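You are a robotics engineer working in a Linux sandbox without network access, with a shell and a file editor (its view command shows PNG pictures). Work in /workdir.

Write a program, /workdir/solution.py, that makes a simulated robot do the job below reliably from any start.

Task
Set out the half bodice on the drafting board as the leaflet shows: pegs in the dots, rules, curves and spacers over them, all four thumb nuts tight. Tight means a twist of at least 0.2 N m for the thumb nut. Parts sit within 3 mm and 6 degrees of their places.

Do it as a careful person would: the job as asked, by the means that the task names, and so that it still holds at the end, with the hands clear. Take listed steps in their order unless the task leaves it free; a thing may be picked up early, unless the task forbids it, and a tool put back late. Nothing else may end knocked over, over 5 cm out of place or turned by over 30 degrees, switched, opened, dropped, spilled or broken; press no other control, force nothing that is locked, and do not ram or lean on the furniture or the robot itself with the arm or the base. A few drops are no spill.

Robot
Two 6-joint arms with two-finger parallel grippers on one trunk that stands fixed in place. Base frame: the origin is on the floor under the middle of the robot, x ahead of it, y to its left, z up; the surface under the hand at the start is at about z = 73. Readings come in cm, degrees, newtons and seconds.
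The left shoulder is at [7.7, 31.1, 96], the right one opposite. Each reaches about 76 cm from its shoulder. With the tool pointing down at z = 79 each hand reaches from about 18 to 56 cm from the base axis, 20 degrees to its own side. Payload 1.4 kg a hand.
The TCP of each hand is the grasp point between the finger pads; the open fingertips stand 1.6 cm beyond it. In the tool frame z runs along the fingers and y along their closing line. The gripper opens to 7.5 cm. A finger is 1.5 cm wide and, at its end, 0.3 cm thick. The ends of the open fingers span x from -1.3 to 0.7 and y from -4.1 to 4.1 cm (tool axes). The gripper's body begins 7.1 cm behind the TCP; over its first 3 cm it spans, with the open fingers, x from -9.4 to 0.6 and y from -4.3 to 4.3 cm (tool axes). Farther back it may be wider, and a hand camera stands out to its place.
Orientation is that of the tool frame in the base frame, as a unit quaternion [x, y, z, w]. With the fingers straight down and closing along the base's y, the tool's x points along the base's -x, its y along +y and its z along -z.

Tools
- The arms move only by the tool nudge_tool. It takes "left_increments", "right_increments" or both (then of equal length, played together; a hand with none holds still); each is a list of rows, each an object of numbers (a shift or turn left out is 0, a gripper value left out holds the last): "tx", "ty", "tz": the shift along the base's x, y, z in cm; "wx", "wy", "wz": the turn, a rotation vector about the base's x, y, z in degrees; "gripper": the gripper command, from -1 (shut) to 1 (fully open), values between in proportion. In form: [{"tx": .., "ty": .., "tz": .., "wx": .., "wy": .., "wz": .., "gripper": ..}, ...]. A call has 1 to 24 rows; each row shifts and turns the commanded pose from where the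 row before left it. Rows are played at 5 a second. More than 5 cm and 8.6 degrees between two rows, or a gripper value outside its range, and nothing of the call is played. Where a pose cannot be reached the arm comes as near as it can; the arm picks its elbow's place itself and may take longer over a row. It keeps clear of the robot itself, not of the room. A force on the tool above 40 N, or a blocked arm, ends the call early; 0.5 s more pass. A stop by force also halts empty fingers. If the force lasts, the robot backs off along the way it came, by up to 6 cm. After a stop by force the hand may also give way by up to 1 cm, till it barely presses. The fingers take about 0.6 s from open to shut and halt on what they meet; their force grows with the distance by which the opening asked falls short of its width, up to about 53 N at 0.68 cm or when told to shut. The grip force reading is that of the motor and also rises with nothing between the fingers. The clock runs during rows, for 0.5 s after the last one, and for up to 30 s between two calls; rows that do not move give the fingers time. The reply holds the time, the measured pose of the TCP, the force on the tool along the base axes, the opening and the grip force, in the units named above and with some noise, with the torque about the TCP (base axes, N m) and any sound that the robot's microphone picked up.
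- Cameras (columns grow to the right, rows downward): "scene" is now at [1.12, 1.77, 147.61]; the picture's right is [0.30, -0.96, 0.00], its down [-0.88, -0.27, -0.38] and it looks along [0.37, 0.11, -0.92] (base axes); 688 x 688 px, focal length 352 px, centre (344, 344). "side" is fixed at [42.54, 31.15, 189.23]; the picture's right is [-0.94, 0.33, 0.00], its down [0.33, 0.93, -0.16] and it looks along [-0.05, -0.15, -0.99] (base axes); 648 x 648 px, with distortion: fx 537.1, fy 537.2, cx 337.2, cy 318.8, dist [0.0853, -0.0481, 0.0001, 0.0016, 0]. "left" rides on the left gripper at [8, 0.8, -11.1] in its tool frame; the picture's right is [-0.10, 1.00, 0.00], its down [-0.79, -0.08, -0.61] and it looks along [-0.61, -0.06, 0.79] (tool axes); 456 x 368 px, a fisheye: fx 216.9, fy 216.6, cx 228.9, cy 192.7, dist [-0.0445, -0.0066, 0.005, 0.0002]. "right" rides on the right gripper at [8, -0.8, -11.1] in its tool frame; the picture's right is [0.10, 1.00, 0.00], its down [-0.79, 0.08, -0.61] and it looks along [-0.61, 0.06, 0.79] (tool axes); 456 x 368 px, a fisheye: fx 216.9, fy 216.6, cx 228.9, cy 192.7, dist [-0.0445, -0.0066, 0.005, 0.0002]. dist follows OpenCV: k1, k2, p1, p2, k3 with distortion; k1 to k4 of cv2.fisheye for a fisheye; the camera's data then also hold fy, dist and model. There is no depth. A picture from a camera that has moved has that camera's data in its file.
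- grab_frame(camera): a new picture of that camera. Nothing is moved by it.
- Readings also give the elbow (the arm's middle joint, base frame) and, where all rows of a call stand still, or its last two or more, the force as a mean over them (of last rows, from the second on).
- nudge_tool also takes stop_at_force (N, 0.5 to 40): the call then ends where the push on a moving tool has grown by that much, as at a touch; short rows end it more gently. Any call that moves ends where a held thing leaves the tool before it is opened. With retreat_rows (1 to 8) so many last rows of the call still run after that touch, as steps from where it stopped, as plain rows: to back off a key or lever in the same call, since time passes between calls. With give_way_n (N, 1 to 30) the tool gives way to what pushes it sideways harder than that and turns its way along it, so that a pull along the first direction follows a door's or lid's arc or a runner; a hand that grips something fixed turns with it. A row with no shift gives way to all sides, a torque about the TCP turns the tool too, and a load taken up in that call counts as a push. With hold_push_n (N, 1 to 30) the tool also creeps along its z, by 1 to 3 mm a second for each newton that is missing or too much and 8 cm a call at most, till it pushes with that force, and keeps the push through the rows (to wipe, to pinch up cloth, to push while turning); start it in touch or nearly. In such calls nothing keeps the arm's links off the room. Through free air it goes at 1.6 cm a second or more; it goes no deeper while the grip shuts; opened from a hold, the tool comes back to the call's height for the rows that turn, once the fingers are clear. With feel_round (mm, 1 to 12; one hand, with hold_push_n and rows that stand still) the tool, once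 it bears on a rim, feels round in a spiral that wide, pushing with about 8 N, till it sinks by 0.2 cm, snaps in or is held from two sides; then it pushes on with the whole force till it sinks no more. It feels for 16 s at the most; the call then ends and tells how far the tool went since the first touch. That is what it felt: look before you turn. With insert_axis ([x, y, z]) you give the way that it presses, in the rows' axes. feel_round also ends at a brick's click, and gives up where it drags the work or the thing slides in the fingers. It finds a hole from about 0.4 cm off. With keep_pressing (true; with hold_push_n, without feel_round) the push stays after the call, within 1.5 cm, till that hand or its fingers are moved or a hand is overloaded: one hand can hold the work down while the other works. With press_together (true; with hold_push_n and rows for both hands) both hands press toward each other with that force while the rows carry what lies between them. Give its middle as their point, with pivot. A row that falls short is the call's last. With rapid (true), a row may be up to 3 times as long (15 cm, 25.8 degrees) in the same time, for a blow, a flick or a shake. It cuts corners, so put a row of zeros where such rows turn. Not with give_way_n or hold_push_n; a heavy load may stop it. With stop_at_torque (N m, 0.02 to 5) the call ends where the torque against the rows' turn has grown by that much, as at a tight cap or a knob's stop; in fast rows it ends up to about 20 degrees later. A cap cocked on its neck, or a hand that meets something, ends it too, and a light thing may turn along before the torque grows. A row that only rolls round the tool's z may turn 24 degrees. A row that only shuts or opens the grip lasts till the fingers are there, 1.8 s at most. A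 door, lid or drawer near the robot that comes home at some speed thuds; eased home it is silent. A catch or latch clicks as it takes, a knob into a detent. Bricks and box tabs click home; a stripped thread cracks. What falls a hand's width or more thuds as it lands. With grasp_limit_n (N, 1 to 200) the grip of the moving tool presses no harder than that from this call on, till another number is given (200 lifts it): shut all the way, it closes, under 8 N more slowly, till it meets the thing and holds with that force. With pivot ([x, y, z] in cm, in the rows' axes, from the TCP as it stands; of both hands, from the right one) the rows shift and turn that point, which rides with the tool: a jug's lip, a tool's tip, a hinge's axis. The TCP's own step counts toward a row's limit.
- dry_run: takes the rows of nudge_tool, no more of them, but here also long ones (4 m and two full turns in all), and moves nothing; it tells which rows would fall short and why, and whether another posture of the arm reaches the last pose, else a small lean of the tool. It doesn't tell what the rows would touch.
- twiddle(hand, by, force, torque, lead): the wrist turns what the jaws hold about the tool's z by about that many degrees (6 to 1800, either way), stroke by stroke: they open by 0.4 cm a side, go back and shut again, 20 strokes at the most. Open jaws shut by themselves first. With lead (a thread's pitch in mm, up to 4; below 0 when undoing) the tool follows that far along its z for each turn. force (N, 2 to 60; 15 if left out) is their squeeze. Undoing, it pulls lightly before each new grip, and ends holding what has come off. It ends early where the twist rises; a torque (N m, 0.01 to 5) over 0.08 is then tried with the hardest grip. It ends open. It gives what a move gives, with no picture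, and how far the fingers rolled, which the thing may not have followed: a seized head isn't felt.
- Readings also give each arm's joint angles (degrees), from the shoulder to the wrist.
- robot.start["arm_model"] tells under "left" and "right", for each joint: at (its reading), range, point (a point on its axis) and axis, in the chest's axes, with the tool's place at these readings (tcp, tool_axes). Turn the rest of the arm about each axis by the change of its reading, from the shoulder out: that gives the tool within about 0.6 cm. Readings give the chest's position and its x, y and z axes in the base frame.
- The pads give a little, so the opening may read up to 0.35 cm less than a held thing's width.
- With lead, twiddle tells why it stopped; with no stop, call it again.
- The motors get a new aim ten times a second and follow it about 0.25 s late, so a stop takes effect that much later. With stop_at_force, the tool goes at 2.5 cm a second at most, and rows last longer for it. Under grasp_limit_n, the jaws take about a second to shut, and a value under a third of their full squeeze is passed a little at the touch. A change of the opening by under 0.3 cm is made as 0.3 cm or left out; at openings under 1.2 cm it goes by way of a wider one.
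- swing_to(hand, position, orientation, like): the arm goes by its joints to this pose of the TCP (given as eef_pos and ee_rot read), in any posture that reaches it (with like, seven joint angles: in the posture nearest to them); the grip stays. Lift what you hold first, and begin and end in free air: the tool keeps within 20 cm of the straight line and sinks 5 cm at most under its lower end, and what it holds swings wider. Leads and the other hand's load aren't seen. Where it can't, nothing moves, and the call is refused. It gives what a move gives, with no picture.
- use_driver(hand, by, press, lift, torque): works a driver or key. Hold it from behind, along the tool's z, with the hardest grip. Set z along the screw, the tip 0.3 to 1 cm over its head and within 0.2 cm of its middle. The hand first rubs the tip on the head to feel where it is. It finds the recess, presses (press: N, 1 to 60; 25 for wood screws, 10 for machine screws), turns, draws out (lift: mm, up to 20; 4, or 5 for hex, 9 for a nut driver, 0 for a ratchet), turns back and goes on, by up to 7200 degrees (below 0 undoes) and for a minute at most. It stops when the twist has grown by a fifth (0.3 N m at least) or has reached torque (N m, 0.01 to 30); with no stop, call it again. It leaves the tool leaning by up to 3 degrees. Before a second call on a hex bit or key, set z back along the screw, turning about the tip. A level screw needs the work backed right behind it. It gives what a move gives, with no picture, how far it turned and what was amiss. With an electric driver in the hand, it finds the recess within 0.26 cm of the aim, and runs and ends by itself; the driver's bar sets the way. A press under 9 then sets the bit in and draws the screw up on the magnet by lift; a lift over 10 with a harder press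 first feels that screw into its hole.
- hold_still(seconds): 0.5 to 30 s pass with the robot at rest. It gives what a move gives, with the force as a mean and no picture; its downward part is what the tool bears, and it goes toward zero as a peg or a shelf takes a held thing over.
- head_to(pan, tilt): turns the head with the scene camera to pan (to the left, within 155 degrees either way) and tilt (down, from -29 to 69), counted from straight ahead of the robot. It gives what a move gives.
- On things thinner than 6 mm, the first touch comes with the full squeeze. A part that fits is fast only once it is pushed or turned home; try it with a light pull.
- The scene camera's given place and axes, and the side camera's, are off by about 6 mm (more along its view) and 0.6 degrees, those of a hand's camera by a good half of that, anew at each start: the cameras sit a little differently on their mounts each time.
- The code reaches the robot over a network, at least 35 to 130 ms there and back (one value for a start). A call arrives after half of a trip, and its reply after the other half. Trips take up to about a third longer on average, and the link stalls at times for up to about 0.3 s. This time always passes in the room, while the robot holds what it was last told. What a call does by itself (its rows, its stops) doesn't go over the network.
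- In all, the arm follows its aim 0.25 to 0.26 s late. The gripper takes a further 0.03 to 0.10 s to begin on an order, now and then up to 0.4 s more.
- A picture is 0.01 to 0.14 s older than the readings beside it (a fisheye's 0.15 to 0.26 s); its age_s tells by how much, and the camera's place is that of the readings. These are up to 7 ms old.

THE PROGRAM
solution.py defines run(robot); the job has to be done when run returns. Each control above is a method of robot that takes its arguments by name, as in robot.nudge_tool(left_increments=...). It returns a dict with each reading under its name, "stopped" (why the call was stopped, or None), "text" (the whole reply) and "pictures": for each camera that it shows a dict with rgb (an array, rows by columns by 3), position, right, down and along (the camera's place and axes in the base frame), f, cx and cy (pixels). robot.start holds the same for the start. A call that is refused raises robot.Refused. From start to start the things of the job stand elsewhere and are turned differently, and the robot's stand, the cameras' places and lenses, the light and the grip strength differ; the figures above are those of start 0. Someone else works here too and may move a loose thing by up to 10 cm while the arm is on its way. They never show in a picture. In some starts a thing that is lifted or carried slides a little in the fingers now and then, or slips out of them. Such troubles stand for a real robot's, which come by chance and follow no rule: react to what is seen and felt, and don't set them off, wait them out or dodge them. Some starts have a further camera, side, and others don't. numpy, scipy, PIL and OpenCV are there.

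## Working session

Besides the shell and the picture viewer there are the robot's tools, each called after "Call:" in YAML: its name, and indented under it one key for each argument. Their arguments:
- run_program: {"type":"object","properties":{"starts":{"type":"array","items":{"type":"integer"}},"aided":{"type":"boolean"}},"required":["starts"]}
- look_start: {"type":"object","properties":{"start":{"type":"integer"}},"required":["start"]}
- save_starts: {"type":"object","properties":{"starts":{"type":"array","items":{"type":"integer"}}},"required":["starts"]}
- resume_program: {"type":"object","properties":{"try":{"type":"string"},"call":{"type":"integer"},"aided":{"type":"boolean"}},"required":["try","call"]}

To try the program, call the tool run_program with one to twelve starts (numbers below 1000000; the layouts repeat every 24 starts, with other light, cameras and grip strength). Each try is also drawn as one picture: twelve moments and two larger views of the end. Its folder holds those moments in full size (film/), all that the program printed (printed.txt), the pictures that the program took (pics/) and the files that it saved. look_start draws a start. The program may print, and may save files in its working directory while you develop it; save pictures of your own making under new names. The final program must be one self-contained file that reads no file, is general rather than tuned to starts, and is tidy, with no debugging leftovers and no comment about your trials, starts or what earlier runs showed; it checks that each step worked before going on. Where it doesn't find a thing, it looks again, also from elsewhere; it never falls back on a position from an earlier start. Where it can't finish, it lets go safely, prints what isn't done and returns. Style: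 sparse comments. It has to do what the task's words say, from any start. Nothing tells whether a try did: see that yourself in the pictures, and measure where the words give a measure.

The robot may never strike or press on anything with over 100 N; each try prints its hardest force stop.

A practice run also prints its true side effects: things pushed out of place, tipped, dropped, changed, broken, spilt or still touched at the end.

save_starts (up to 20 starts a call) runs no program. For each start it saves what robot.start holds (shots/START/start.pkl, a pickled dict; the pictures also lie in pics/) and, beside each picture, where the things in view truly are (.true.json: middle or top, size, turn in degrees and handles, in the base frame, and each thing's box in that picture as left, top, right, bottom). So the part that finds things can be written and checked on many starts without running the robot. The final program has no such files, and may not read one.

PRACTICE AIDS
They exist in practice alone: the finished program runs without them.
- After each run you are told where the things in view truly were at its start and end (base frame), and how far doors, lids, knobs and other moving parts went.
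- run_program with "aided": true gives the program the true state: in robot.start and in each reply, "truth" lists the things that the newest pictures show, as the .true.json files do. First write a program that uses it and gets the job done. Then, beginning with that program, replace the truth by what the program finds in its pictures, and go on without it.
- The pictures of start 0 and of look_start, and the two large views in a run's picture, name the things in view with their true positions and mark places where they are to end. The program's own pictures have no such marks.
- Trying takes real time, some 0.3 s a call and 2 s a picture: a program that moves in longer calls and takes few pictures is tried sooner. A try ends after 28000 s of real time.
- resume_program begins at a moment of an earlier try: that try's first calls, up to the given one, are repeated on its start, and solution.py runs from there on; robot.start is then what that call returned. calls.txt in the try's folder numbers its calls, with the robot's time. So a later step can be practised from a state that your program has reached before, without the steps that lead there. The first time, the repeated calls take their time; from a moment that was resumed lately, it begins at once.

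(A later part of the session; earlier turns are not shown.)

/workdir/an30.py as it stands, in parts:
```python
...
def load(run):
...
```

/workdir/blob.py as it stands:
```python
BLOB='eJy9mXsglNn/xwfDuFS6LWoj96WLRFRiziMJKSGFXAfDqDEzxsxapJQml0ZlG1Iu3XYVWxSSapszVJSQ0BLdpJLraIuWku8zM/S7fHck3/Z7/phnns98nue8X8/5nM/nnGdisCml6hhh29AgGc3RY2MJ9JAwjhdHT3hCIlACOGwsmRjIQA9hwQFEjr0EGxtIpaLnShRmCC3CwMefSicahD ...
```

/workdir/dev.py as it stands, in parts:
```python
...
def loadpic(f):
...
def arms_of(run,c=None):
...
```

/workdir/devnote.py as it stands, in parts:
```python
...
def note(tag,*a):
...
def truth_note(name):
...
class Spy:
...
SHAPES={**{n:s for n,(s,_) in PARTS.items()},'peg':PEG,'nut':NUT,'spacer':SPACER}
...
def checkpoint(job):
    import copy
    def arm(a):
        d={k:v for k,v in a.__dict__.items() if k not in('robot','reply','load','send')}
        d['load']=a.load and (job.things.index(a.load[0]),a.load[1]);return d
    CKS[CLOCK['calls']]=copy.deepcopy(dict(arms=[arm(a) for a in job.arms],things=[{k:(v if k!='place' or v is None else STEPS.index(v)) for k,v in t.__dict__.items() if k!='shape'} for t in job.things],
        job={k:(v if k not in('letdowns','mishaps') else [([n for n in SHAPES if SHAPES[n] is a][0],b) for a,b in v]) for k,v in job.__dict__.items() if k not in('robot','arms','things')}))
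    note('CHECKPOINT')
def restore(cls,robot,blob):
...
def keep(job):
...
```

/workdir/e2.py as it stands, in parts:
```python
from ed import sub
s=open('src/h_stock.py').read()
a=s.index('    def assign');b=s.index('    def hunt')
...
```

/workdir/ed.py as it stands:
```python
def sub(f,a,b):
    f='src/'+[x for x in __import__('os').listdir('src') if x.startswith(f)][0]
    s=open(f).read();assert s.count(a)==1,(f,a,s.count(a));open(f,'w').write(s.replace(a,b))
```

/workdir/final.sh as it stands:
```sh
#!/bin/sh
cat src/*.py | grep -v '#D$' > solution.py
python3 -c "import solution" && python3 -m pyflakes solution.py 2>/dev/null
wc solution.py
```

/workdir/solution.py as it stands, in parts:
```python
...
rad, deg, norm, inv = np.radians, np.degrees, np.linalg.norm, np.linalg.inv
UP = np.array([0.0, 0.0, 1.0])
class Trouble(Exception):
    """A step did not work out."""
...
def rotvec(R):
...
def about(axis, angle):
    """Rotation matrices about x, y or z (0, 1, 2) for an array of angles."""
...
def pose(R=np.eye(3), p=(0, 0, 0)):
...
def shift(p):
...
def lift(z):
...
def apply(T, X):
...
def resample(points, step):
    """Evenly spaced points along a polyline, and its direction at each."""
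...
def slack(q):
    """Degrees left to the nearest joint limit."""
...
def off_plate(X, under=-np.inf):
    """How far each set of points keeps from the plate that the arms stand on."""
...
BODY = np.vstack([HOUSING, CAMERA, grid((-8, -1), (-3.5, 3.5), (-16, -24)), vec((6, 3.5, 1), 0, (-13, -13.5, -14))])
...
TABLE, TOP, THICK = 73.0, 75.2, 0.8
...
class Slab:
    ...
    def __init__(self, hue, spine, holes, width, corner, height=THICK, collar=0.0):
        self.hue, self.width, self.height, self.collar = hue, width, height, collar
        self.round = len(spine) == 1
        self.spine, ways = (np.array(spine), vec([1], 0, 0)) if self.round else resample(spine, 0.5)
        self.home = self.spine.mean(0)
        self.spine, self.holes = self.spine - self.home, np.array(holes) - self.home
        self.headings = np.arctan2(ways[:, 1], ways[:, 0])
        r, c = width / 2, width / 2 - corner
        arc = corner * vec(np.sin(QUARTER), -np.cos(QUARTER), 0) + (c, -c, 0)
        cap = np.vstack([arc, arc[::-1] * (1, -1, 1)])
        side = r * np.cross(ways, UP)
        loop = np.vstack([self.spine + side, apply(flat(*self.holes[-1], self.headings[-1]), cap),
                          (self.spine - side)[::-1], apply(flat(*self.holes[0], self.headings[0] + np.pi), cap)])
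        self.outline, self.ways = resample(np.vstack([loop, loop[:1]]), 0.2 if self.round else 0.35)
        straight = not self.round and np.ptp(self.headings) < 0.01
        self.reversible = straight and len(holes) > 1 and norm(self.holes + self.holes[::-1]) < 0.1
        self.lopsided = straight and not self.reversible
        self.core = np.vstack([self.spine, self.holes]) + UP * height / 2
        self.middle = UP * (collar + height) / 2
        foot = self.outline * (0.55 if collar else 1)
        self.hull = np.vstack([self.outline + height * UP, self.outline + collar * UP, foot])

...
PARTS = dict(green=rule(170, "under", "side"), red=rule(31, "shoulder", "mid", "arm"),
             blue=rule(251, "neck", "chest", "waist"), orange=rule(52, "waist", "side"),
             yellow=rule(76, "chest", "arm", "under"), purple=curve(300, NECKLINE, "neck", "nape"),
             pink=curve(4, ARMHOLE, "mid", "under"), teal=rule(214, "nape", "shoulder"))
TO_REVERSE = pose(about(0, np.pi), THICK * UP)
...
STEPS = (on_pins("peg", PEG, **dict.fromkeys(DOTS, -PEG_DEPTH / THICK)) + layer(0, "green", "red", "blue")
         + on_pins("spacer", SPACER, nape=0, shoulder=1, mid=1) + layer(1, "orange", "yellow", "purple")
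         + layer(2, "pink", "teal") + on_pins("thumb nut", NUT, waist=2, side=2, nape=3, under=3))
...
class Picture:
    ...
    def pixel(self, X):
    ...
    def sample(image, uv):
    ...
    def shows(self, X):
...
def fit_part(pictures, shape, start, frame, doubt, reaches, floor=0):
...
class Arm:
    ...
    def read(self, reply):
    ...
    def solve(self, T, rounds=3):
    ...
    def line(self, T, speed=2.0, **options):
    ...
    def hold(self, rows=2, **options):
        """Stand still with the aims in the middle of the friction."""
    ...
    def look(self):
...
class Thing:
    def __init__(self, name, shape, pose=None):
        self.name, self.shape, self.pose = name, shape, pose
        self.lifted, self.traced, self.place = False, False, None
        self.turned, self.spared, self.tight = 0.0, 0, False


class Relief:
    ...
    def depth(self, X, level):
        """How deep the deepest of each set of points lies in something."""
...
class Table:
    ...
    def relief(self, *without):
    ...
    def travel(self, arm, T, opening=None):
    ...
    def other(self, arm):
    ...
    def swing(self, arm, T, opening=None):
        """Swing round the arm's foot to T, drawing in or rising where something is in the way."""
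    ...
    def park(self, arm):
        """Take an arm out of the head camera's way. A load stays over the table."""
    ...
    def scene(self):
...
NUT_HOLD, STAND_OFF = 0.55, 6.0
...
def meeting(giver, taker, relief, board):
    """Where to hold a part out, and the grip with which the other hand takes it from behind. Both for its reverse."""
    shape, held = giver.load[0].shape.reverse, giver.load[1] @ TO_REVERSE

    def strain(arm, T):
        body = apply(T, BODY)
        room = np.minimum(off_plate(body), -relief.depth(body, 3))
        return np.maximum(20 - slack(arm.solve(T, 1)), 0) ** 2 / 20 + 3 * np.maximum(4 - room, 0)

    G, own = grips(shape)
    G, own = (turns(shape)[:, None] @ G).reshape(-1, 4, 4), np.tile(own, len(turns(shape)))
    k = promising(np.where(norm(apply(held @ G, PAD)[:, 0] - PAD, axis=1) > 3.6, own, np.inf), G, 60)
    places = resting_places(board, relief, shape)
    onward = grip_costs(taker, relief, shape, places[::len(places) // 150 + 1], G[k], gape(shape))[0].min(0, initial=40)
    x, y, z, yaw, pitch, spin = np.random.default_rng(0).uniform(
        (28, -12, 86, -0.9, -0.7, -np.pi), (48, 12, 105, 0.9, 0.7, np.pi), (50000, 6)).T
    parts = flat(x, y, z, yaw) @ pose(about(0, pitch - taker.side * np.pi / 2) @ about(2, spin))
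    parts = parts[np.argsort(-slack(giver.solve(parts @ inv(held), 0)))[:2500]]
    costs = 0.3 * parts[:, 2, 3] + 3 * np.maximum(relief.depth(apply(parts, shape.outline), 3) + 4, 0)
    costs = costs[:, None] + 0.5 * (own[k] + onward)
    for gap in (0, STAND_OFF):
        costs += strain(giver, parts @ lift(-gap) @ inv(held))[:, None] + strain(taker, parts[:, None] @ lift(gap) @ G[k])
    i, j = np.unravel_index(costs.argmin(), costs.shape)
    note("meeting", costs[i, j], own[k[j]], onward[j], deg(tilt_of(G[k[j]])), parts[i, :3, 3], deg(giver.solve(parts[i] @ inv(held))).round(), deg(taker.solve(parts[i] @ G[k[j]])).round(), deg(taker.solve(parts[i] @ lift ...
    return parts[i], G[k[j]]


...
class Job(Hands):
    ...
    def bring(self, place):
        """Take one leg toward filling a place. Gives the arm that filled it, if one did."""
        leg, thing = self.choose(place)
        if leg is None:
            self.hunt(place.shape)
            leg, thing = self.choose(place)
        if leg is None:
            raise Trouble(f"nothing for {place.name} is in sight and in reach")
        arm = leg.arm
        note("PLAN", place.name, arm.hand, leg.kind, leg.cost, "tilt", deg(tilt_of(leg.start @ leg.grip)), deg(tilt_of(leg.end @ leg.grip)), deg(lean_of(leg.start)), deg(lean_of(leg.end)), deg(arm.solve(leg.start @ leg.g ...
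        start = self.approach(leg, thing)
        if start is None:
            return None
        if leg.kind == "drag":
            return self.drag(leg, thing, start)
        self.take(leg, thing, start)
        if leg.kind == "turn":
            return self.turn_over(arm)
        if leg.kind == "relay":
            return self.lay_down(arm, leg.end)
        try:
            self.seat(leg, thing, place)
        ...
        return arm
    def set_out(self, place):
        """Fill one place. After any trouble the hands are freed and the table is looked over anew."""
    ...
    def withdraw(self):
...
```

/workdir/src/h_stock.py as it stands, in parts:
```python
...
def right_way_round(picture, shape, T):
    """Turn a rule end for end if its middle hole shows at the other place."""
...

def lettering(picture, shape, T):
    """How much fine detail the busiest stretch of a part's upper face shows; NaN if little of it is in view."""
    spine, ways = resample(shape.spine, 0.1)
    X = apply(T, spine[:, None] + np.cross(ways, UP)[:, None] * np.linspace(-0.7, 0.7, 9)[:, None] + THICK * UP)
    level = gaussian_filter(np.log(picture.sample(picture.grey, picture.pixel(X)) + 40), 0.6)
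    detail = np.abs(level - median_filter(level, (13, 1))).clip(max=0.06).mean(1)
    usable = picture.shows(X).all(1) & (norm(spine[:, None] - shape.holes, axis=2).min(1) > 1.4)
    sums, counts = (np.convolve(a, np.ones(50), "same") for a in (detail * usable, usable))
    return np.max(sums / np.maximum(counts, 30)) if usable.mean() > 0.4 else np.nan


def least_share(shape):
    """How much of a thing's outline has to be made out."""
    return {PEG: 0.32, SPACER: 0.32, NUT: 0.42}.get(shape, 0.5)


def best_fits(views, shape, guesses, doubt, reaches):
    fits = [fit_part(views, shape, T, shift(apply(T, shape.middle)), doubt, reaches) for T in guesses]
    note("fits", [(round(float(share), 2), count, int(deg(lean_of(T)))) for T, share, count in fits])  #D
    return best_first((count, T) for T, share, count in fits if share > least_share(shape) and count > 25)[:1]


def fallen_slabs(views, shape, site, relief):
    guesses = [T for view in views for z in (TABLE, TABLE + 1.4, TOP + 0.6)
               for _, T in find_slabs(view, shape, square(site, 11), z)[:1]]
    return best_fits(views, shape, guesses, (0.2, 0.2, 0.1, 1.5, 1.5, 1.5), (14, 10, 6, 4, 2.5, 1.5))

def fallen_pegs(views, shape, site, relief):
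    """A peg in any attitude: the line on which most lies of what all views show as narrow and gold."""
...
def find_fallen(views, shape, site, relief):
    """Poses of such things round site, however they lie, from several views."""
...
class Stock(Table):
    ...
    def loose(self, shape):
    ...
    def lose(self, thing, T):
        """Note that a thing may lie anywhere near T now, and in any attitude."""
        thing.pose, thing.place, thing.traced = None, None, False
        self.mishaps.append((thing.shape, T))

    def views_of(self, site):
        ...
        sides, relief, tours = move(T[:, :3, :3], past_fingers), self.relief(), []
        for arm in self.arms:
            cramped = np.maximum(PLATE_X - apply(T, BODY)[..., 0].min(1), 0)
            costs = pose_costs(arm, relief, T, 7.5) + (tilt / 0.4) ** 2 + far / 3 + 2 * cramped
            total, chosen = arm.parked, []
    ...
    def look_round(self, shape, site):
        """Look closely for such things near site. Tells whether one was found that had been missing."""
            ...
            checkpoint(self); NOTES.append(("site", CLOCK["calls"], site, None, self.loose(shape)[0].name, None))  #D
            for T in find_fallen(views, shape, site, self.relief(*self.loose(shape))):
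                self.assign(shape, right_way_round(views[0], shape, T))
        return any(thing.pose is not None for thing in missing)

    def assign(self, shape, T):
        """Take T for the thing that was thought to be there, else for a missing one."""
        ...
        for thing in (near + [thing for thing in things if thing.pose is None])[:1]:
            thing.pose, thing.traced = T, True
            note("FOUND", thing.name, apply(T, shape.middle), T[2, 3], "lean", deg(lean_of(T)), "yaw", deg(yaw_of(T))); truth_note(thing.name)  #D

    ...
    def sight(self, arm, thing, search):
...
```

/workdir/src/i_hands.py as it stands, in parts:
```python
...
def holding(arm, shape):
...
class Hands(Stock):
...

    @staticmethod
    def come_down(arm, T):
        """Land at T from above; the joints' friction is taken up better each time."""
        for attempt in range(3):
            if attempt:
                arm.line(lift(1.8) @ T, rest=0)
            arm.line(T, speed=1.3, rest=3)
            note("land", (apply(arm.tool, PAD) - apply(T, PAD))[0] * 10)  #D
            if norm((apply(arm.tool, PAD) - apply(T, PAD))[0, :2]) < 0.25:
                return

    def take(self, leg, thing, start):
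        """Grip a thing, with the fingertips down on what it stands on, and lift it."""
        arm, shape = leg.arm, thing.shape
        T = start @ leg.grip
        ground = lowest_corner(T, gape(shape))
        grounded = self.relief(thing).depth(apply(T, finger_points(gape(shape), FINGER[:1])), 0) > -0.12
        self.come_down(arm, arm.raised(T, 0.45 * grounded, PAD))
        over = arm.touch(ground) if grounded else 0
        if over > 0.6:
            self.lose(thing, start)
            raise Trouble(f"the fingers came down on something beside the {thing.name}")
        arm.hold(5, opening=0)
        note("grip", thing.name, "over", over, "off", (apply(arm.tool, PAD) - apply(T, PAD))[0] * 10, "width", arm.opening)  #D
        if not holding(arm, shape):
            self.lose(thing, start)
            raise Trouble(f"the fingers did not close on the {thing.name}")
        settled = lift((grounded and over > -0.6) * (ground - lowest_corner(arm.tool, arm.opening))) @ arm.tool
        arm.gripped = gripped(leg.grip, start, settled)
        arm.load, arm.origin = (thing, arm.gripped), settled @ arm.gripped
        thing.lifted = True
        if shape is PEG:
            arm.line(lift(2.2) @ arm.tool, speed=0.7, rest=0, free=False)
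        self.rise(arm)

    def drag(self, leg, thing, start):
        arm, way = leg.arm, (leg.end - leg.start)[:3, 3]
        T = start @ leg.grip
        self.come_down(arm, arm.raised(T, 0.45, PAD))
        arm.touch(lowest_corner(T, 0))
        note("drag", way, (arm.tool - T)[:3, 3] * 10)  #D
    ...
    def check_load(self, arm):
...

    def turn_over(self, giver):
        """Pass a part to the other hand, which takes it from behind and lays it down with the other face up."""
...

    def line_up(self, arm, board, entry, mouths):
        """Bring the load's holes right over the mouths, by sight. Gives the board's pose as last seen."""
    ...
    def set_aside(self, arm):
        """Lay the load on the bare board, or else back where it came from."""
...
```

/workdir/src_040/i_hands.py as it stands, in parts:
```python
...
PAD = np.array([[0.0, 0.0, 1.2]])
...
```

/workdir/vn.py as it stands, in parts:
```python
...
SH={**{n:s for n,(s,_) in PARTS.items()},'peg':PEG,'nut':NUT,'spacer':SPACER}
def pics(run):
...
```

```bash
cd /workdir; python3 - <<'E'
from ed import sub
s=open('src/h_stock.py').read()
a=s.index('def lettering(');b=s.index('def least_share(')
s=s[:a]+s[b:]
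open('src/h_stock.py','w').write(s)
sub('h','''def fallen_pegs(''','''def lettering(picture, shape, T):
    """How much fine detail the busiest stretch of a part's upper face shows; None if little of it is in view."""
    spine, ways = resample(shape.spine, 0.1)
    X = apply(T, spine[:, None] + np.cross(ways, UP)[:, None] * np.linspace(-0.7, 0.7, 9)[:, None] + THICK * UP)
    level = gaussian_filter(np.log(picture.sample(picture.grey, picture.pixel(X)) + 40), 0.6)
    detail = np.abs(level - median_filter(level, (13, 1))).clip(max=0.06).mean(1)
    usable = picture.shows(X).all(1) & (norm(spine[:, None] - shape.holes, axis=2).min(1) > 1.4)
    sums, counts = (np.convolve(a, np.ones(50), "same") for a in (detail * usable, usable))
    return np.max(sums / np.maximum(counts, 30)) if usable.mean() > 0.6 else None


def shown_face(views, shape, site, relief):
    """Which face a part near site turns up. A curve's outline tells, or the lettering on a rule's front."""
    front = shape.reverse if shape.face_down else shape
    if not shape.straight:
        counts = [sum(count for count, _ in fallen_slabs(views, face, site, relief)) for face in (front, front.reverse)]
        note("faces", counts)  #D
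        return front.reverse if counts[1] > 1.05 * counts[0] else front
    details = [lettering(view, shape, T) for _, T in fallen_slabs(views, shape, site, relief) for view in views]
    details = [detail for detail in details if detail is not None]
    note("lettering", np.array(details) * 1000)  #D
    return front.reverse if details and max(details) < 0.009 else front


def fallen_pegs(''')
sub('c','''        straight = not self.round and np.ptp(self.headings) < 0.01
        self.reversible = straight and len(holes) > 1 and norm(self.holes + self.holes[::-1]) < 0.1
        self.lopsided = straight and not self.reversible
''','''        self.straight = not self.round and np.ptp(self.headings) < 0.01
        self.reversible = self.straight and norm(self.holes + self.holes[::-1]) < 0.1
        self.lopsided = self.straight and not self.reversible
''')
sub('h','''            for T in find_fallen(views, shape, site, self.relief(*self.loose(shape))):
                self.assign(shape, right_way_round(views[0], shape, T))
''','''            relief = self.relief(*self.loose(shape))
            face = shape if shape.round else shown_face(views, shape, site, relief)
            for T in find_fallen(views, face, site, relief):
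                self.assign(face, right_way_round(views[0], face, T))
''')
sub('h','''            thing.pose, thing.traced = T, True
''','''            thing.shape, thing.pose, thing.traced, thing.face_known = shape, T, True, True
''')
sub('h','''        thing.pose, thing.place, thing.traced = None, None, False
''','''        thing.pose, thing.place, thing.traced = None, None, False
        thing.face_known = thing.shape.round or not thing.lifted
''')
sub('f','''        self.lifted, self.traced, self.place = False, False, None
''','''        self.lifted, self.traced, self.face_known, self.place = False, False, True, None
''')
sub('f','''        for arm in self.arms:
            self.park(arm)
''','''        for arm in sorted(self.arms, key=lambda arm: arm.load is not None):
            self.park(arm)
''')
sub('j','''        arm = leg.arm
''','''        if not thing.face_known:
            thing.face_known = True
            self.look_round(thing.shape, thing.pose)
            return None
        arm = leg.arm
''')
sub('g','''    costs = 0.3 * parts[:, 2, 3] + 3 * np.maximum(relief.depth(apply(parts, shape.outline), 3) + 4, 0)
    costs = costs[:, None] + 0.5 * (own[k] + onward)
''','''    costs = (0.3 * parts[:, 2, 3] + cramping(apply(parts, shape.outline)))[:, None] + 0.5 * (own[k] + onward)
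''')
sub('g','''    def strain(arm, T):
        body = apply(T, BODY)
        room = np.minimum(off_plate(body), -relief.depth(body, 3))
        return np.maximum(20 - slack(arm.solve(T, 1)), 0) ** 2 / 20 + 3 * np.maximum(4 - room, 0)
''','''    def cramping(X):
        return 3 * np.maximum(4 - np.minimum(off_plate(X), -relief.depth(X, 3)), 0)

    def strain(arm, T):
        return np.maximum(20 - slack(arm.solve(T, 1)), 0) ** 2 / 20 + cramping(apply(T, BODY))
''')
s=open('src/i_hands.py').read()
a=s.index('    def turn_over(');b=s.index('    def line_up(')
s=s[:a]+'''    @staticmethod
    def reach_for(arm, shape, part, grip):
        """Close on a part that the other hand holds out, by sight. True if the fingers got it."""
        for gap in (3.5, 2.2):
            arm.hold()
            picture, doubt = arm.look(), (0.05, 0.05, 0.05, 0.6, 0.6, 0.6)
            before = part  #D
            part, share, _ = fit_part([picture], shape, part, part, doubt, (10, 6, 4, 2.5, 1.5))
            note("offered", picture, Thing([n for n in PARTS if PARTS[n][0].hue == shape.hue][0], shape), part, share, _, (inv(before) @ part)[:3, 3] * 10, deg(rotvec((inv(before) @ part)[:3, :3])))  #D
            if share < least_share(shape):
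                return False
            arm.line(part @ lift(gap) @ grip, rest=3)
        for attempt in range(3):
            if attempt:
                arm.line(part @ lift(3) @ grip, rest=0)
            arm.line(part @ grip, speed=1.0, rest=3)
            note("reach", (apply(inv(part) @ arm.tool, PAD) - apply(grip, PAD))[0] * 10)  #D
            if norm(apply(arm.tool, PAD) - apply(part @ grip, PAD)) < 0.3:
                break
        arm.hold(5, opening=0)
        note("taken", arm.opening, arm.reply[arm.hand + "_ft_force"])  #D
        return holding(arm, shape)

    def turn_over(self, giver):
        """Pass a part to the other hand, which takes it from behind and lays it down with the other face up."""
        self.check_load(giver)
        thing, taker, held = giver.load[0], self.other(giver), giver.load[1] @ TO_REVERSE
        shape, opening = thing.shape.reverse, thing.shape.width + 2
        part, grip = meeting(giver, taker, self.relief(thing), self.board)
        self.travel(giver, part @ inv(held))
        giver.hold()
        part = giver.tool @ held
        self.swing(taker, part @ lift(STAND_OFF) @ grip, opening)
        if not self.reach_for(taker, shape, part, lift(-0.15) @ grip):
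            taker.hold(4, opening=opening)
            taker.line(part @ lift(STAND_OFF) @ grip)
            giver.hold()
            raise Trouble(f"the {taker.hand} hand did not get the {thing.name}")
        thing.shape, giver.load = shape, None
        taker.load, taker.gripped, taker.origin = (thing, inv(grip)), inv(grip), giver.origin
        giver.hold(4, opening=opening)
        giver.line(part @ lift(-STAND_OFF) @ inv(held), rest=0)
        self.set_aside(taker)

'''+s[b:]
open('src/i_hands.py','w').write(s)
s=open('devnote.py').read()
s=s.replace("if SHAPES[n] is a][0]","if a in (SHAPES[n],SHAPES[n].reverse)][0]")
open('devnote.py','w').write(s)
E
cat > exp25.py <<'E'
# lay a part face down, forget it, and let the job recover
def flip(j,place):
    front=place.shape;thing=j.loose(front)[0]
    front.face_down,front.reverse.face_down=True,False
    try:
        for _ in range(4):
            if thing.shape is front: j.bring(place)
    finally: front.face_down,front.reverse.face_down=False,True
    note('FLIPPED',thing.name,thing.shape is not front);truth_note(thing.name)
    thing.shape=front
    return thing
def run(robot):
    robot=Spy(robot);j=restore(Job,robot,BLOB)
    try:
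        for name,off in (('pink',0),('teal',25)):
            place=[p for p in STEPS if name in p.name][0]
            thing=flip(j,place);j.lose(thing,shift((0,-off*np.sign(thing.pose[1,3]-10),0))@thing.pose);j.set_out(place)
        j.withdraw();j.scene();note('DONE')
    except Exception: note('EXC',traceback.format_exc())
    keep(j)
E
cat > an75.py <<'E'
from dev import *
import builtins;builtins.note=print
for n in('purple','pink'):
    s=PARTS[n][0];a,b=s.spine,s.reverse.spine[::-1]
    r=Rotation.align_vectors(a,b)[0];print(n,norm(a-r.apply(b),axis=1).max(),r.as_matrix()[2,2])
    ang=np.arctan2(np.cross(b,a)[:,2].sum(),(a*b).sum());print(norm(a-b@about(2,ang).T,axis=1).max())
print([(n,s.reversible,s.lopsided,s.reverse.reversible,s.reverse.lopsided) for n,(s,_) in PARTS.items()])
E
python3 an75.py; python3 ck.py 044_start100 724; ./mk.sh devnote.py blob.py exp25.py; python3 -m pyflakes solution.py | head
```

```text
purple 0.17174060797174295 1.0
0.17174060797174395
pink 0.5302645397519226 1.0
0.5302645397519236
[('green', np.True_, False, np.True_, False), ('red', np.True_, False, np.True_, False), ('blue', np.False_, True, np.False_, True), ('orange', np.True_, False, np.True_, False), ('yellow', np.False_, True, np.False_, True), ('purple', np.False_, np.False_, np.False_, np.False_), ('pink', np.False_, np.False_, np.False_, np.False_), ('teal', np.True_, False, np.True_, False)]
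python3.13: No module named pyflakes
```

Call:
resume_program:
  try: "044_start100"
  call: 724
  aided: true

```text
start 100: the program ran to its end; ended at 1767 s after 278 calls; force stops 0; side effects: none; picture: runs/048_start100/film.png
truly, at the start (base frame, cm): drafting board middle [37.3, 11.6, 75.9], turned -88.0 degrees; brass peg middle [57.7, 35.5, 75.8], turned 90.0 degrees; brass peg middle [57.6, 31.5, 75.8], turned 90.0 degrees; brass peg middle [57.6, 23.5, 75.8], turned 90.0 degrees; brass peg middle [57.6, 19.5, 75.8], turned 90.0 degrees; blue centre line rule middle [39.3, 40.8, 73.4], turned 1.0 degrees; red armhole line rule middle [32.4, 53.5, 73.4], turned -3.0 degrees; green side seam rule middle [32.0, -18.3, 73.4], turned 0.0 degrees; yellow chest line rule middle [46.0, 47.0, 73.4], turned -180.0 degrees; orange waist line rule middle [47.9, 60.0, 73.4], turned 175.0 degrees; purple neckline curve middle [29.1, -30.0, 73.4], turned -75.0 degrees; teal shoulder rule middle [59.7, -26.8, 73.4], turned -47.0 degrees; pink armhole curve middle [41.4, -31.1, 73.4], turned -89.0 degrees; black spacer middle [59.1, -1.4, 73.4], turned 41.0 degrees; black spacer middle [57.9, 10.4, 73.4], turned 124.0 degrees; black spacer middle [58.9, 4.3, 73.4], turned 143.0 degrees
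truly, at the end (base frame, cm): drafting board middle [37.3, 11.6, 75.9], turned -88.0 degrees; brass peg middle [29.6, 29.0, 76.0], turned 47.0 degrees; brass peg middle [49.5, 9.5, 76.0], turned 73.0 degrees; brass peg middle [30.0, 18.9, 76.0], turned 47.0 degrees; brass peg middle [30.4, 8.8, 76.0], turned 52.0 degrees; blue centre line rule middle [49.5, 8.3, 75.6], turned -88.0 degrees; red armhole line rule middle [30.0, 18.9, 75.6], turned -88.0 degrees; green side seam rule middle [27.0, -0.3, 75.6], turned 100.0 degrees; yellow chest line rule middle [37.5, 9.0, 76.4], turned -178.0 degrees; orange waist line rule middle [39.3, -8.7, 76.4], turned -178.0 degrees; purple neckline curve middle [44.3, 28.5, 76.4], turned -88.0 degrees; teal shoulder rule middle [34.5, 30.5, 77.2], turned 16.0 degrees; pink armhole curve middle [27.7, 13.7, 77.2], turned -88.0 degrees; black spacer middle [30.0, 18.9, 76.4], turned 73.0 degrees; black spacer middle [29.6, 29.1, 76.4], turned -145.0 degrees; thumb nut middle [71.2, -21.8, 73.7], turned 30.0 degrees
```

```bash
cd /workdir; grep -v " sight \| land \| aim \| board #\| down \| round " runs/048_start100/notes.txt | cut -c1-220
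```

```text
c724 t0 w0 PLAN the pink part right turn 3.20 tilt -20.00 -20.00 0.00 0.00 [ 10.  56.  85.  54.  18. -58.] [62. 81. 25. 99.  4. -8.]
c736 t1238 w13 grip pink over 0.10 off [-0.72 -1.58  1.22] width 2.34
c738 t1240 w16 held #738 pink 0.93 65 [0] moved [ 0.46  0.13 -0.26] [ 0.03 -0.15  1.3 ]
c738 t1240 w17 meeting 32.83 10.87 2.05 54.00 [37.01 11.52 87.89] [ 44.  29. 118. -26. -27. -16.] [ -4.  14. 120.  36.  44. -76.] [  7.  20. 113.  47.  45. -62.]
c745 t1257 w32 offered #745 pink 0.82 95 [ 0.57 -1.41 -1.64] [ 0.44  0.65 -0.38]
c748 t1260 w35 offered #748 pink 0.86 100 [1.09 0.04 0.16] [-0.58 -0.32  0.16]
c750 t1264 w38 reach [-0.49  0.47 -0.27]
c751 t1266 w40 taken 2.34 [1.6, -0.4, -0.6]
c757 t1283 w55 follow [(np.float64(0.9635036496350365), 132)] [np.float64(0.030517920966760027)]
c761 t1292 w61 held #761 pink 0.95 70 [1] moved [-9.11  0.57  0.64] [-0.09  0.47 -0.07]
c766 t1300 w79 FLIPPED pink True
c766 t1300 w79 TRUTH pink [([38.0, 2.7, 81.3], 2.0, 179)]
c766 t1300 w79 CHECKPOINT
c776 t1322 w89 CHECKPOINT
c776 t1322 w90 fits [(0.28, 96, 3), (0.35, 122, 7), (0.31, 107, 1), (0.35, 120, 6), (0.31, 109, 5), (0.32, 111, 6), (0.28, 97, 29), (0.32, 112, 8), (0.33, 114, 8)]
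c776 t1322 w91 fits [(0.65, 226, 10), (0.65, 225, 10), (0.7, 242, 10), (0.67, 234, 8), (0.66, 229, 10), (0.68, 238, 10), (0.67, 232, 9), (0.65, 226, 10), (0.7, 242, 10)]
c776 t1322 w91 faces [0, 242]
c776 t1322 w91 fits [(0.65, 226, 10), (0.65, 225, 10), (0.7, 242, 10), (0.67, 234, 8), (0.66, 229, 10), (0.68, 238, 10), (0.67, 232, 9), (0.65, 226, 10), (0.7, 242, 10)]
c776 t1322 w91 FOUND pink [38.6   1.52 75.6 ] 75.20 lean 0.00 yaw 3.63
c776 t1322 w91 TRUTH pink [([37.6, 2.5, 75.6], 3.0, 180)]
c776 t1322 w91 PLAN the pink part right turn 1.79 tilt 48.00 48.00 0.00 0.00 [ 48.  36. 126. -21.  21.  22.] [ 69.  82.  25. 118.  29. 152.]
c792 t1358 w124 grip pink over -0.00 off [6.26 5.96 0.97] width 2.30
c794 t1360 w126 held #794 pink 0.54 38 [0] moved [ 0.16 -0.98 -0.32] [ 0.15  0.2  -0.38]
c794 t1360 w127 meeting 29.33 4.56 0.41 -10.00 [ 43.64 -10.5   88.43] [  6.  23. 129.  -7. -40.  91.] [-39.  29. 125. -52.  40.  36.] [-32.  23. 135. -55.  47.  38.]
c801 t1381 w145 offered #801 pink 0.97 112 [-1.29  1.29 -2.04] [1.14 0.48 2.14]
c804 t1384 w148 offered #804 pink 0.96 111 [0.17 0.18 0.53] [ 0.72 -0.71  0.02]
c806 t1388 w151 reach [ 0.92 -0.63  1.2 ]
c807 t1389 w153 taken 2.34 [-1.2, 1.3, -0.3]
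c814 t1408 w173 follow [(np.float64(0.9712230215827338), 135)] [np.float64(0.03402488784884002)]
c817 t1413 w179 held #817 pink 0.88 85 [0] moved [-1.14  0.32 -0.02] [-0.04  0.37  0.01]
c822 t1422 w198 CHECKPOINT
c822 t1422 w198 PLAN the pink part left seat 2.25 tilt 0.00 0.00 0.00 0.00 [-13.  30. 120.  32.   2.  51.] [-27.  20. 131.  31.   2. -98.]
c832 t1435 w231 grip pink over -0.03 off [-0.55  0.6   0.09] width 2.34
c837 t1446 w244 held #837 pink 0.96 66 [0] moved [ 0.37  0.29 -0.13] [ 0.03 -0.23  0.51]
c839 t1448 w246 held #839 pink 0.99 69 [0] moved [ 0.43  0.26 -0.09] [ 0.01 -0.2   0.45]
c845 t1456 w254 held #845 pink 0.99 69 [0] moved [ 0.46  0.28 -0.09] [-0.01 -0.19  0.39]
c847 t1459 w263 dip 0.69 0.63 [ 3.55 -2.61  3.17 -2.4 ] [-3.3, 0.2, 2.5]
c850 t1462 w276 TRUTH pink [([27.6, 13.7, 77.2], -88.0, 0)]
c852 t1468 w308 rocked 4 0.05 [ 1.31 -1.55]
c857 t1473 w318 confirm #857 pink 0.89 99 True [-0.16  0.28 -0.62] [ 0.24 -0.13 -0.59]
c857 t1473 w318 TRUTH pink [([27.7, 13.7, 77.2], -88.0, 0)]
c857 t1473 w318 PLAN the teal part right turn 2.23 tilt 48.00 48.00 0.00 0.00 [12. 61. 76. 17. 39. 49.] [  58.   83.   25.  118.  -29. -148.]
c869 t1500 w331 grip teal over -0.05 off [-1.29  0.28 -0.21] width 2.48
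c871 t1502 w334 held #871 teal 0.79 52 [0] moved [ 0.22  0.16 -0.43] [ 0.08  0.32 -0.17]
c871 t1502 w334 meeting 28.30 4.09 0.65 -20.00 [43.39 -3.48 86.2 ] [ 16.  39.  93.  40. -37.  90.] [-31.  24. 133. -49.  38.  26.] [-24.  19. 143. -52.  45.  29.]
c878 t1521 w348 offered #878 teal 0.94 104 [-0.16  0.28 -1.71] [-0.88  0.67 -0.59]
c881 t1525 w351 offered #881 teal 0.94 104 [ 0.18 -0.28 -0.58] [ 0.32 -0.81  0.06]
c883 t1529 w354 reach [-0.47 -0.77 -0.62]
c884 t1530 w355 taken 2.52 [-1.2, 0.7, 0.5]
c892 t1551 w373 follow [(np.float64(0.9785714285714285), 137)] [np.float64(0.03495588318239969)]
c895 t1557 w378 held #895 teal 0.90 81 [1] moved [2.94 0.16 0.03] [-0.03 -4.88 -0.12]
c900 t1565 w398 FLIPPED teal True
c900 t1565 w398 TRUTH teal [([35.9, 24.1, 82.0], 101.0, 176)]
c900 t1565 w398 CHECKPOINT
c910 t1584 w408 CHECKPOINT
c910 t1584 w408 fits []
c910 t1584 w408 lettering []
c910 t1584 w408 fits []
c913 t1595 w414 follow [(np.float64(0.9214285714285714), 129)] [np.float64(0.036094379411872005)]
c913 t1595 w414 stock [('teal', array([35.65, 24.16, 75.2 ])), ('nut', array([ 65.87, -15.38,  73.  ])), ('nut', array([61.61, -8.99, 73.  ])), ('nut', array([ 71.61, -21.3 ,  73.  ])), ('nut', array([ 53.8 , -15.63,  73
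c924 t1621 w429 CHECKPOINT
c924 t1621 w429 fits [(0.54, 179, 2), (0.91, 304, 9), (0.89, 296, 8), (0.52, 174, 2), (0.92, 306, 8), (0.88, 293, 8), (0.47, 158, 12), (0.91, 304, 8), (0.88, 293, 8)]
c924 t1621 w429 lettering [3.9  3.38 3.03]
c924 t1621 w429 fits [(0.62, 206, 2), (0.91, 302, 9), (0.88, 294, 8), (0.38, 128, 3), (0.91, 304, 8), (0.89, 296, 8), (0.05, 15, 1), (0.92, 306, 8), (0.88, 293, 8)]
c924 t1621 w429 FOUND teal [35.76 24.19 75.6 ] 75.20 lean 0.00 yaw 25.47
c924 t1621 w429 TRUTH teal []
c924 t1621 w429 CHECKPOINT
c924 t1621 w429 PLAN the teal part left turn 2.49 tilt -20.00 -20.00 0.00 0.00 [-26.  41. 107.  45. -14.  53.] [-2. 46. 94. 61. -2. 11.]
c934 t1636 w462 grip teal over 0.03 off [1.37 0.81 0.61] width 2.48
c936 t1637 w466 held #936 teal 0.93 62 [0] moved [ 0.03 -0.05 -0.55] [-0.02 -0.96 -0.15]
c936 t1637 w467 meeting 30.99 9.14 0.75 51.00 [45.23 -1.91 86.07] [-32.  28. 125. -36.  27.  30.] [ 14.  46.  77.  56. -46.  80.] [  7.  52.  67.  67. -46.  69.]
c943 t1654 w481 offered #943 teal 0.91 101 [-1.95  0.91 -2.7 ] [ 0.44 -0.52 -0.42]
c946 t1657 w483 offered #946 teal 0.89 99 [ 0.02  0.56 -0.09] [-0.29  1.18  0.12]
c948 t1661 w487 reach [-0.06  0.84  0.65]
c949 t1663 w488 taken 2.52 [1.1, -0.8, -0.3]
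c957 t1683 w505 follow [(np.float64(0.9710144927536232), 134)] [np.float64(0.016010310771368177)]
c960 t1690 w510 held #960 teal 0.69 46 [1] moved [-1.66 -0.32  0.93] [-0.03 -0.22  1.31]
c965 t1698 w531 CHECKPOINT
c965 t1698 w531 PLAN the teal part left seat 0.90 tilt 0.00 0.00 0.00 0.00 [-37.  59.  65.  57.   2. -52.] [  4.  29. 117.  36.   1. -12.]
c981 t1732 w562 grip teal over -0.07 off [0.6  0.17 0.29] width 2.48
c985 t1739 w569 held #985 teal 0.93 70 [0] moved [ 0.11 -0.01 -0.13] [ 0.   -0.42  0.16]
c987 t1741 w571 held #987 teal 0.93 70 [0] moved [ 0.15  0.02 -0.21] [-0.01 -0.35  0.16]
c989 t1744 w576 dip 0.54 0.47 [ 2.43 -0.28  1.66  0.19] [-1.8, -0.2, 2.1]
c992 t1747 w593 TRUTH teal [([34.5, 30.5, 77.2], 16.0, 0)]
c993 t1752 w636 rocked 4 -0.03 [0.28 2.99]
c998 t1758 w654 confirm #998 teal 0.88 98 True [-0.1  -0.72 -1.42] [-0.43 -0.09 -0.4 ]
c998 t1758 w654 TRUTH teal [([34.5, 30.5, 77.2], 16.0, 0)]
c1002 t1767 w658 DONE
c1002 t1767 w658 CHECKPOINT
```

```bash
cd /workdir; ls runs | tail -3; for s in 97 101 103; do grep -n "CHECKPOINT\|PLAN" runs/044_start$s/notes.txt | grep -B1 "green\|blue\|orange\|purple" | cut -c1-70 | head -12; echo; done
```

```text
046_start131
047_start100
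048_start100
103:c279 t477 w291 CHECKPOINT
104:c279 t477 w291 PLAN the green part right seat 0.63 tilt 0.00 0.00 
--
165:c359 t614 w380 CHECKPOINT
166:c359 t614 w380 PLAN the blue part left seat 3.58 tilt 20.00 20.00 
--
272:c515 t848 w570 CHECKPOINT
273:c515 t848 w570 PLAN the orange part left seat 6.09 tilt 20.00 20.0
--
343:c645 t1056 w769 CHECKPOINT
344:c645 t1056 w769 PLAN the purple part right relay 8.72 tilt -0.00 0
356:c666 t1098 w803 CHECKPOINT

110:c308 t557 w327 CHECKPOINT
111:c308 t557 w327 PLAN the green part left seat 2.06 tilt 10.00 10.00
--
174:c408 t713 w431 CHECKPOINT
175:c408 t713 w431 PLAN the blue part left seat 0.93 tilt -0.00 0.00 0
--
277:c569 t962 w636 CHECKPOINT
278:c569 t962 w636 PLAN the orange part left seat 1.40 tilt 0.00 0.00 
--
347:c681 t1143 w792 CHECKPOINT
348:c681 t1143 w792 PLAN the purple part right relay 11.18 tilt -20.00
364:c712 t1197 w827 CHECKPOINT

101:c281 t504 w299 CHECKPOINT
102:c281 t504 w299 PLAN the green part left seat 0.90 tilt -0.00 0.00 
--
159:c366 t636 w390 CHECKPOINT
160:c366 t636 w390 PLAN the blue part left seat 2.22 tilt 10.00 10.00 
--
256:c495 t834 w577 CHECKPOINT
257:c495 t834 w578 PLAN the orange part left drag 21.42 tilt 35.00 35.
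--
276:c528 t905 w610 CHECKPOINT
280:c528 t905 w611 PLAN the orange part left relay 16.19 tilt -20.28 -
--
```

```bash
cd /workdir; cat > an76.py <<'E'
from vn import *
import builtins
L=[];builtins.note=lambda *a:L.append(a)
run='047_start100';N=pickle.load(open(f'runs/{run}/notes.pkl','rb'))[1];P=pics(run)
arms,ck=arms_of(run);poses={t['name']:t['pose'] for t in ck['things']}
for ms in ((774,777,781),(828,831,835),(882,885,889)):
    views=[]
    for m in ms:
        n=[n for n in N if n[1]==m][0];p=Picture(loadpic(P[m]));p.place=n[2];p.open=cv2.imdecode(n[3],0);views.append(p)
    for name in ('purple','orange','yellow','blue','green','red'):
        f=shown_face(views,SH[name],poses[name],None);print(ms[0],name,'DOWN' if f.face_down else 'up',L[-1])
E
timeout 100 python3 an76.py; ./final.sh; grep -n "note(\|checkpoint\|#D" solution.py | head
```

```text
774 purple up ('faces', [227, 160])
774 orange up ('lettering', array([10.09]))
774 yellow up ('lettering', array([23.65, 25.02]))
774 blue up ('lettering', array([16.64]))
774 green up ('lettering', array([23.62]))
774 red up ('lettering', array([28.75, 16.52]))
828 purple up ('faces', [160, 114])
828 orange up ('lettering', array([18.49, 21.26,  6.18]))
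828 yellow up ('lettering', array([16.26, 26.25, 22.16]))
828 blue up ('lettering', array([17.32, 26.68]))
828 green up ('lettering', array([34.39, 16.14]))
828 red up ('lettering', array([9.41]))
882 purple up ('faces', [299, 201])
882 orange DOWN ('lettering', array([5.4]))
882 yellow up ('lettering', array([14.6]))
882 blue up ('lettering', array([12.42]))
882 green up ('lettering', array([21.55, 14.79]))
882 red up ('lettering', array([31.72, 30.58]))
  2387  15225 117954 solution.py
```

```bash
cd /workdir; python3 - <<'E'
from ed import sub
sub('h','''if details and max(details) < 0.009 else front''','''if len(details) > 1 and max(details) < 0.009 else front''')
sub('i','''        thing.shape, giver.load = shape, None
''','''        thing.shape, thing.face_known, giver.load = shape, False, None
''')
E
./final.sh; cp -r src src_049; cp solution.py solution_049.py; cp runs/046_start131/solution.py solution_046.py; diff solution_046.py solution.py | grep -c '^[<>]'; timeout 60 python3 an76.py | grep -c DOWN
```

```text
  2387  15229 117988 solution.py
178
0
```

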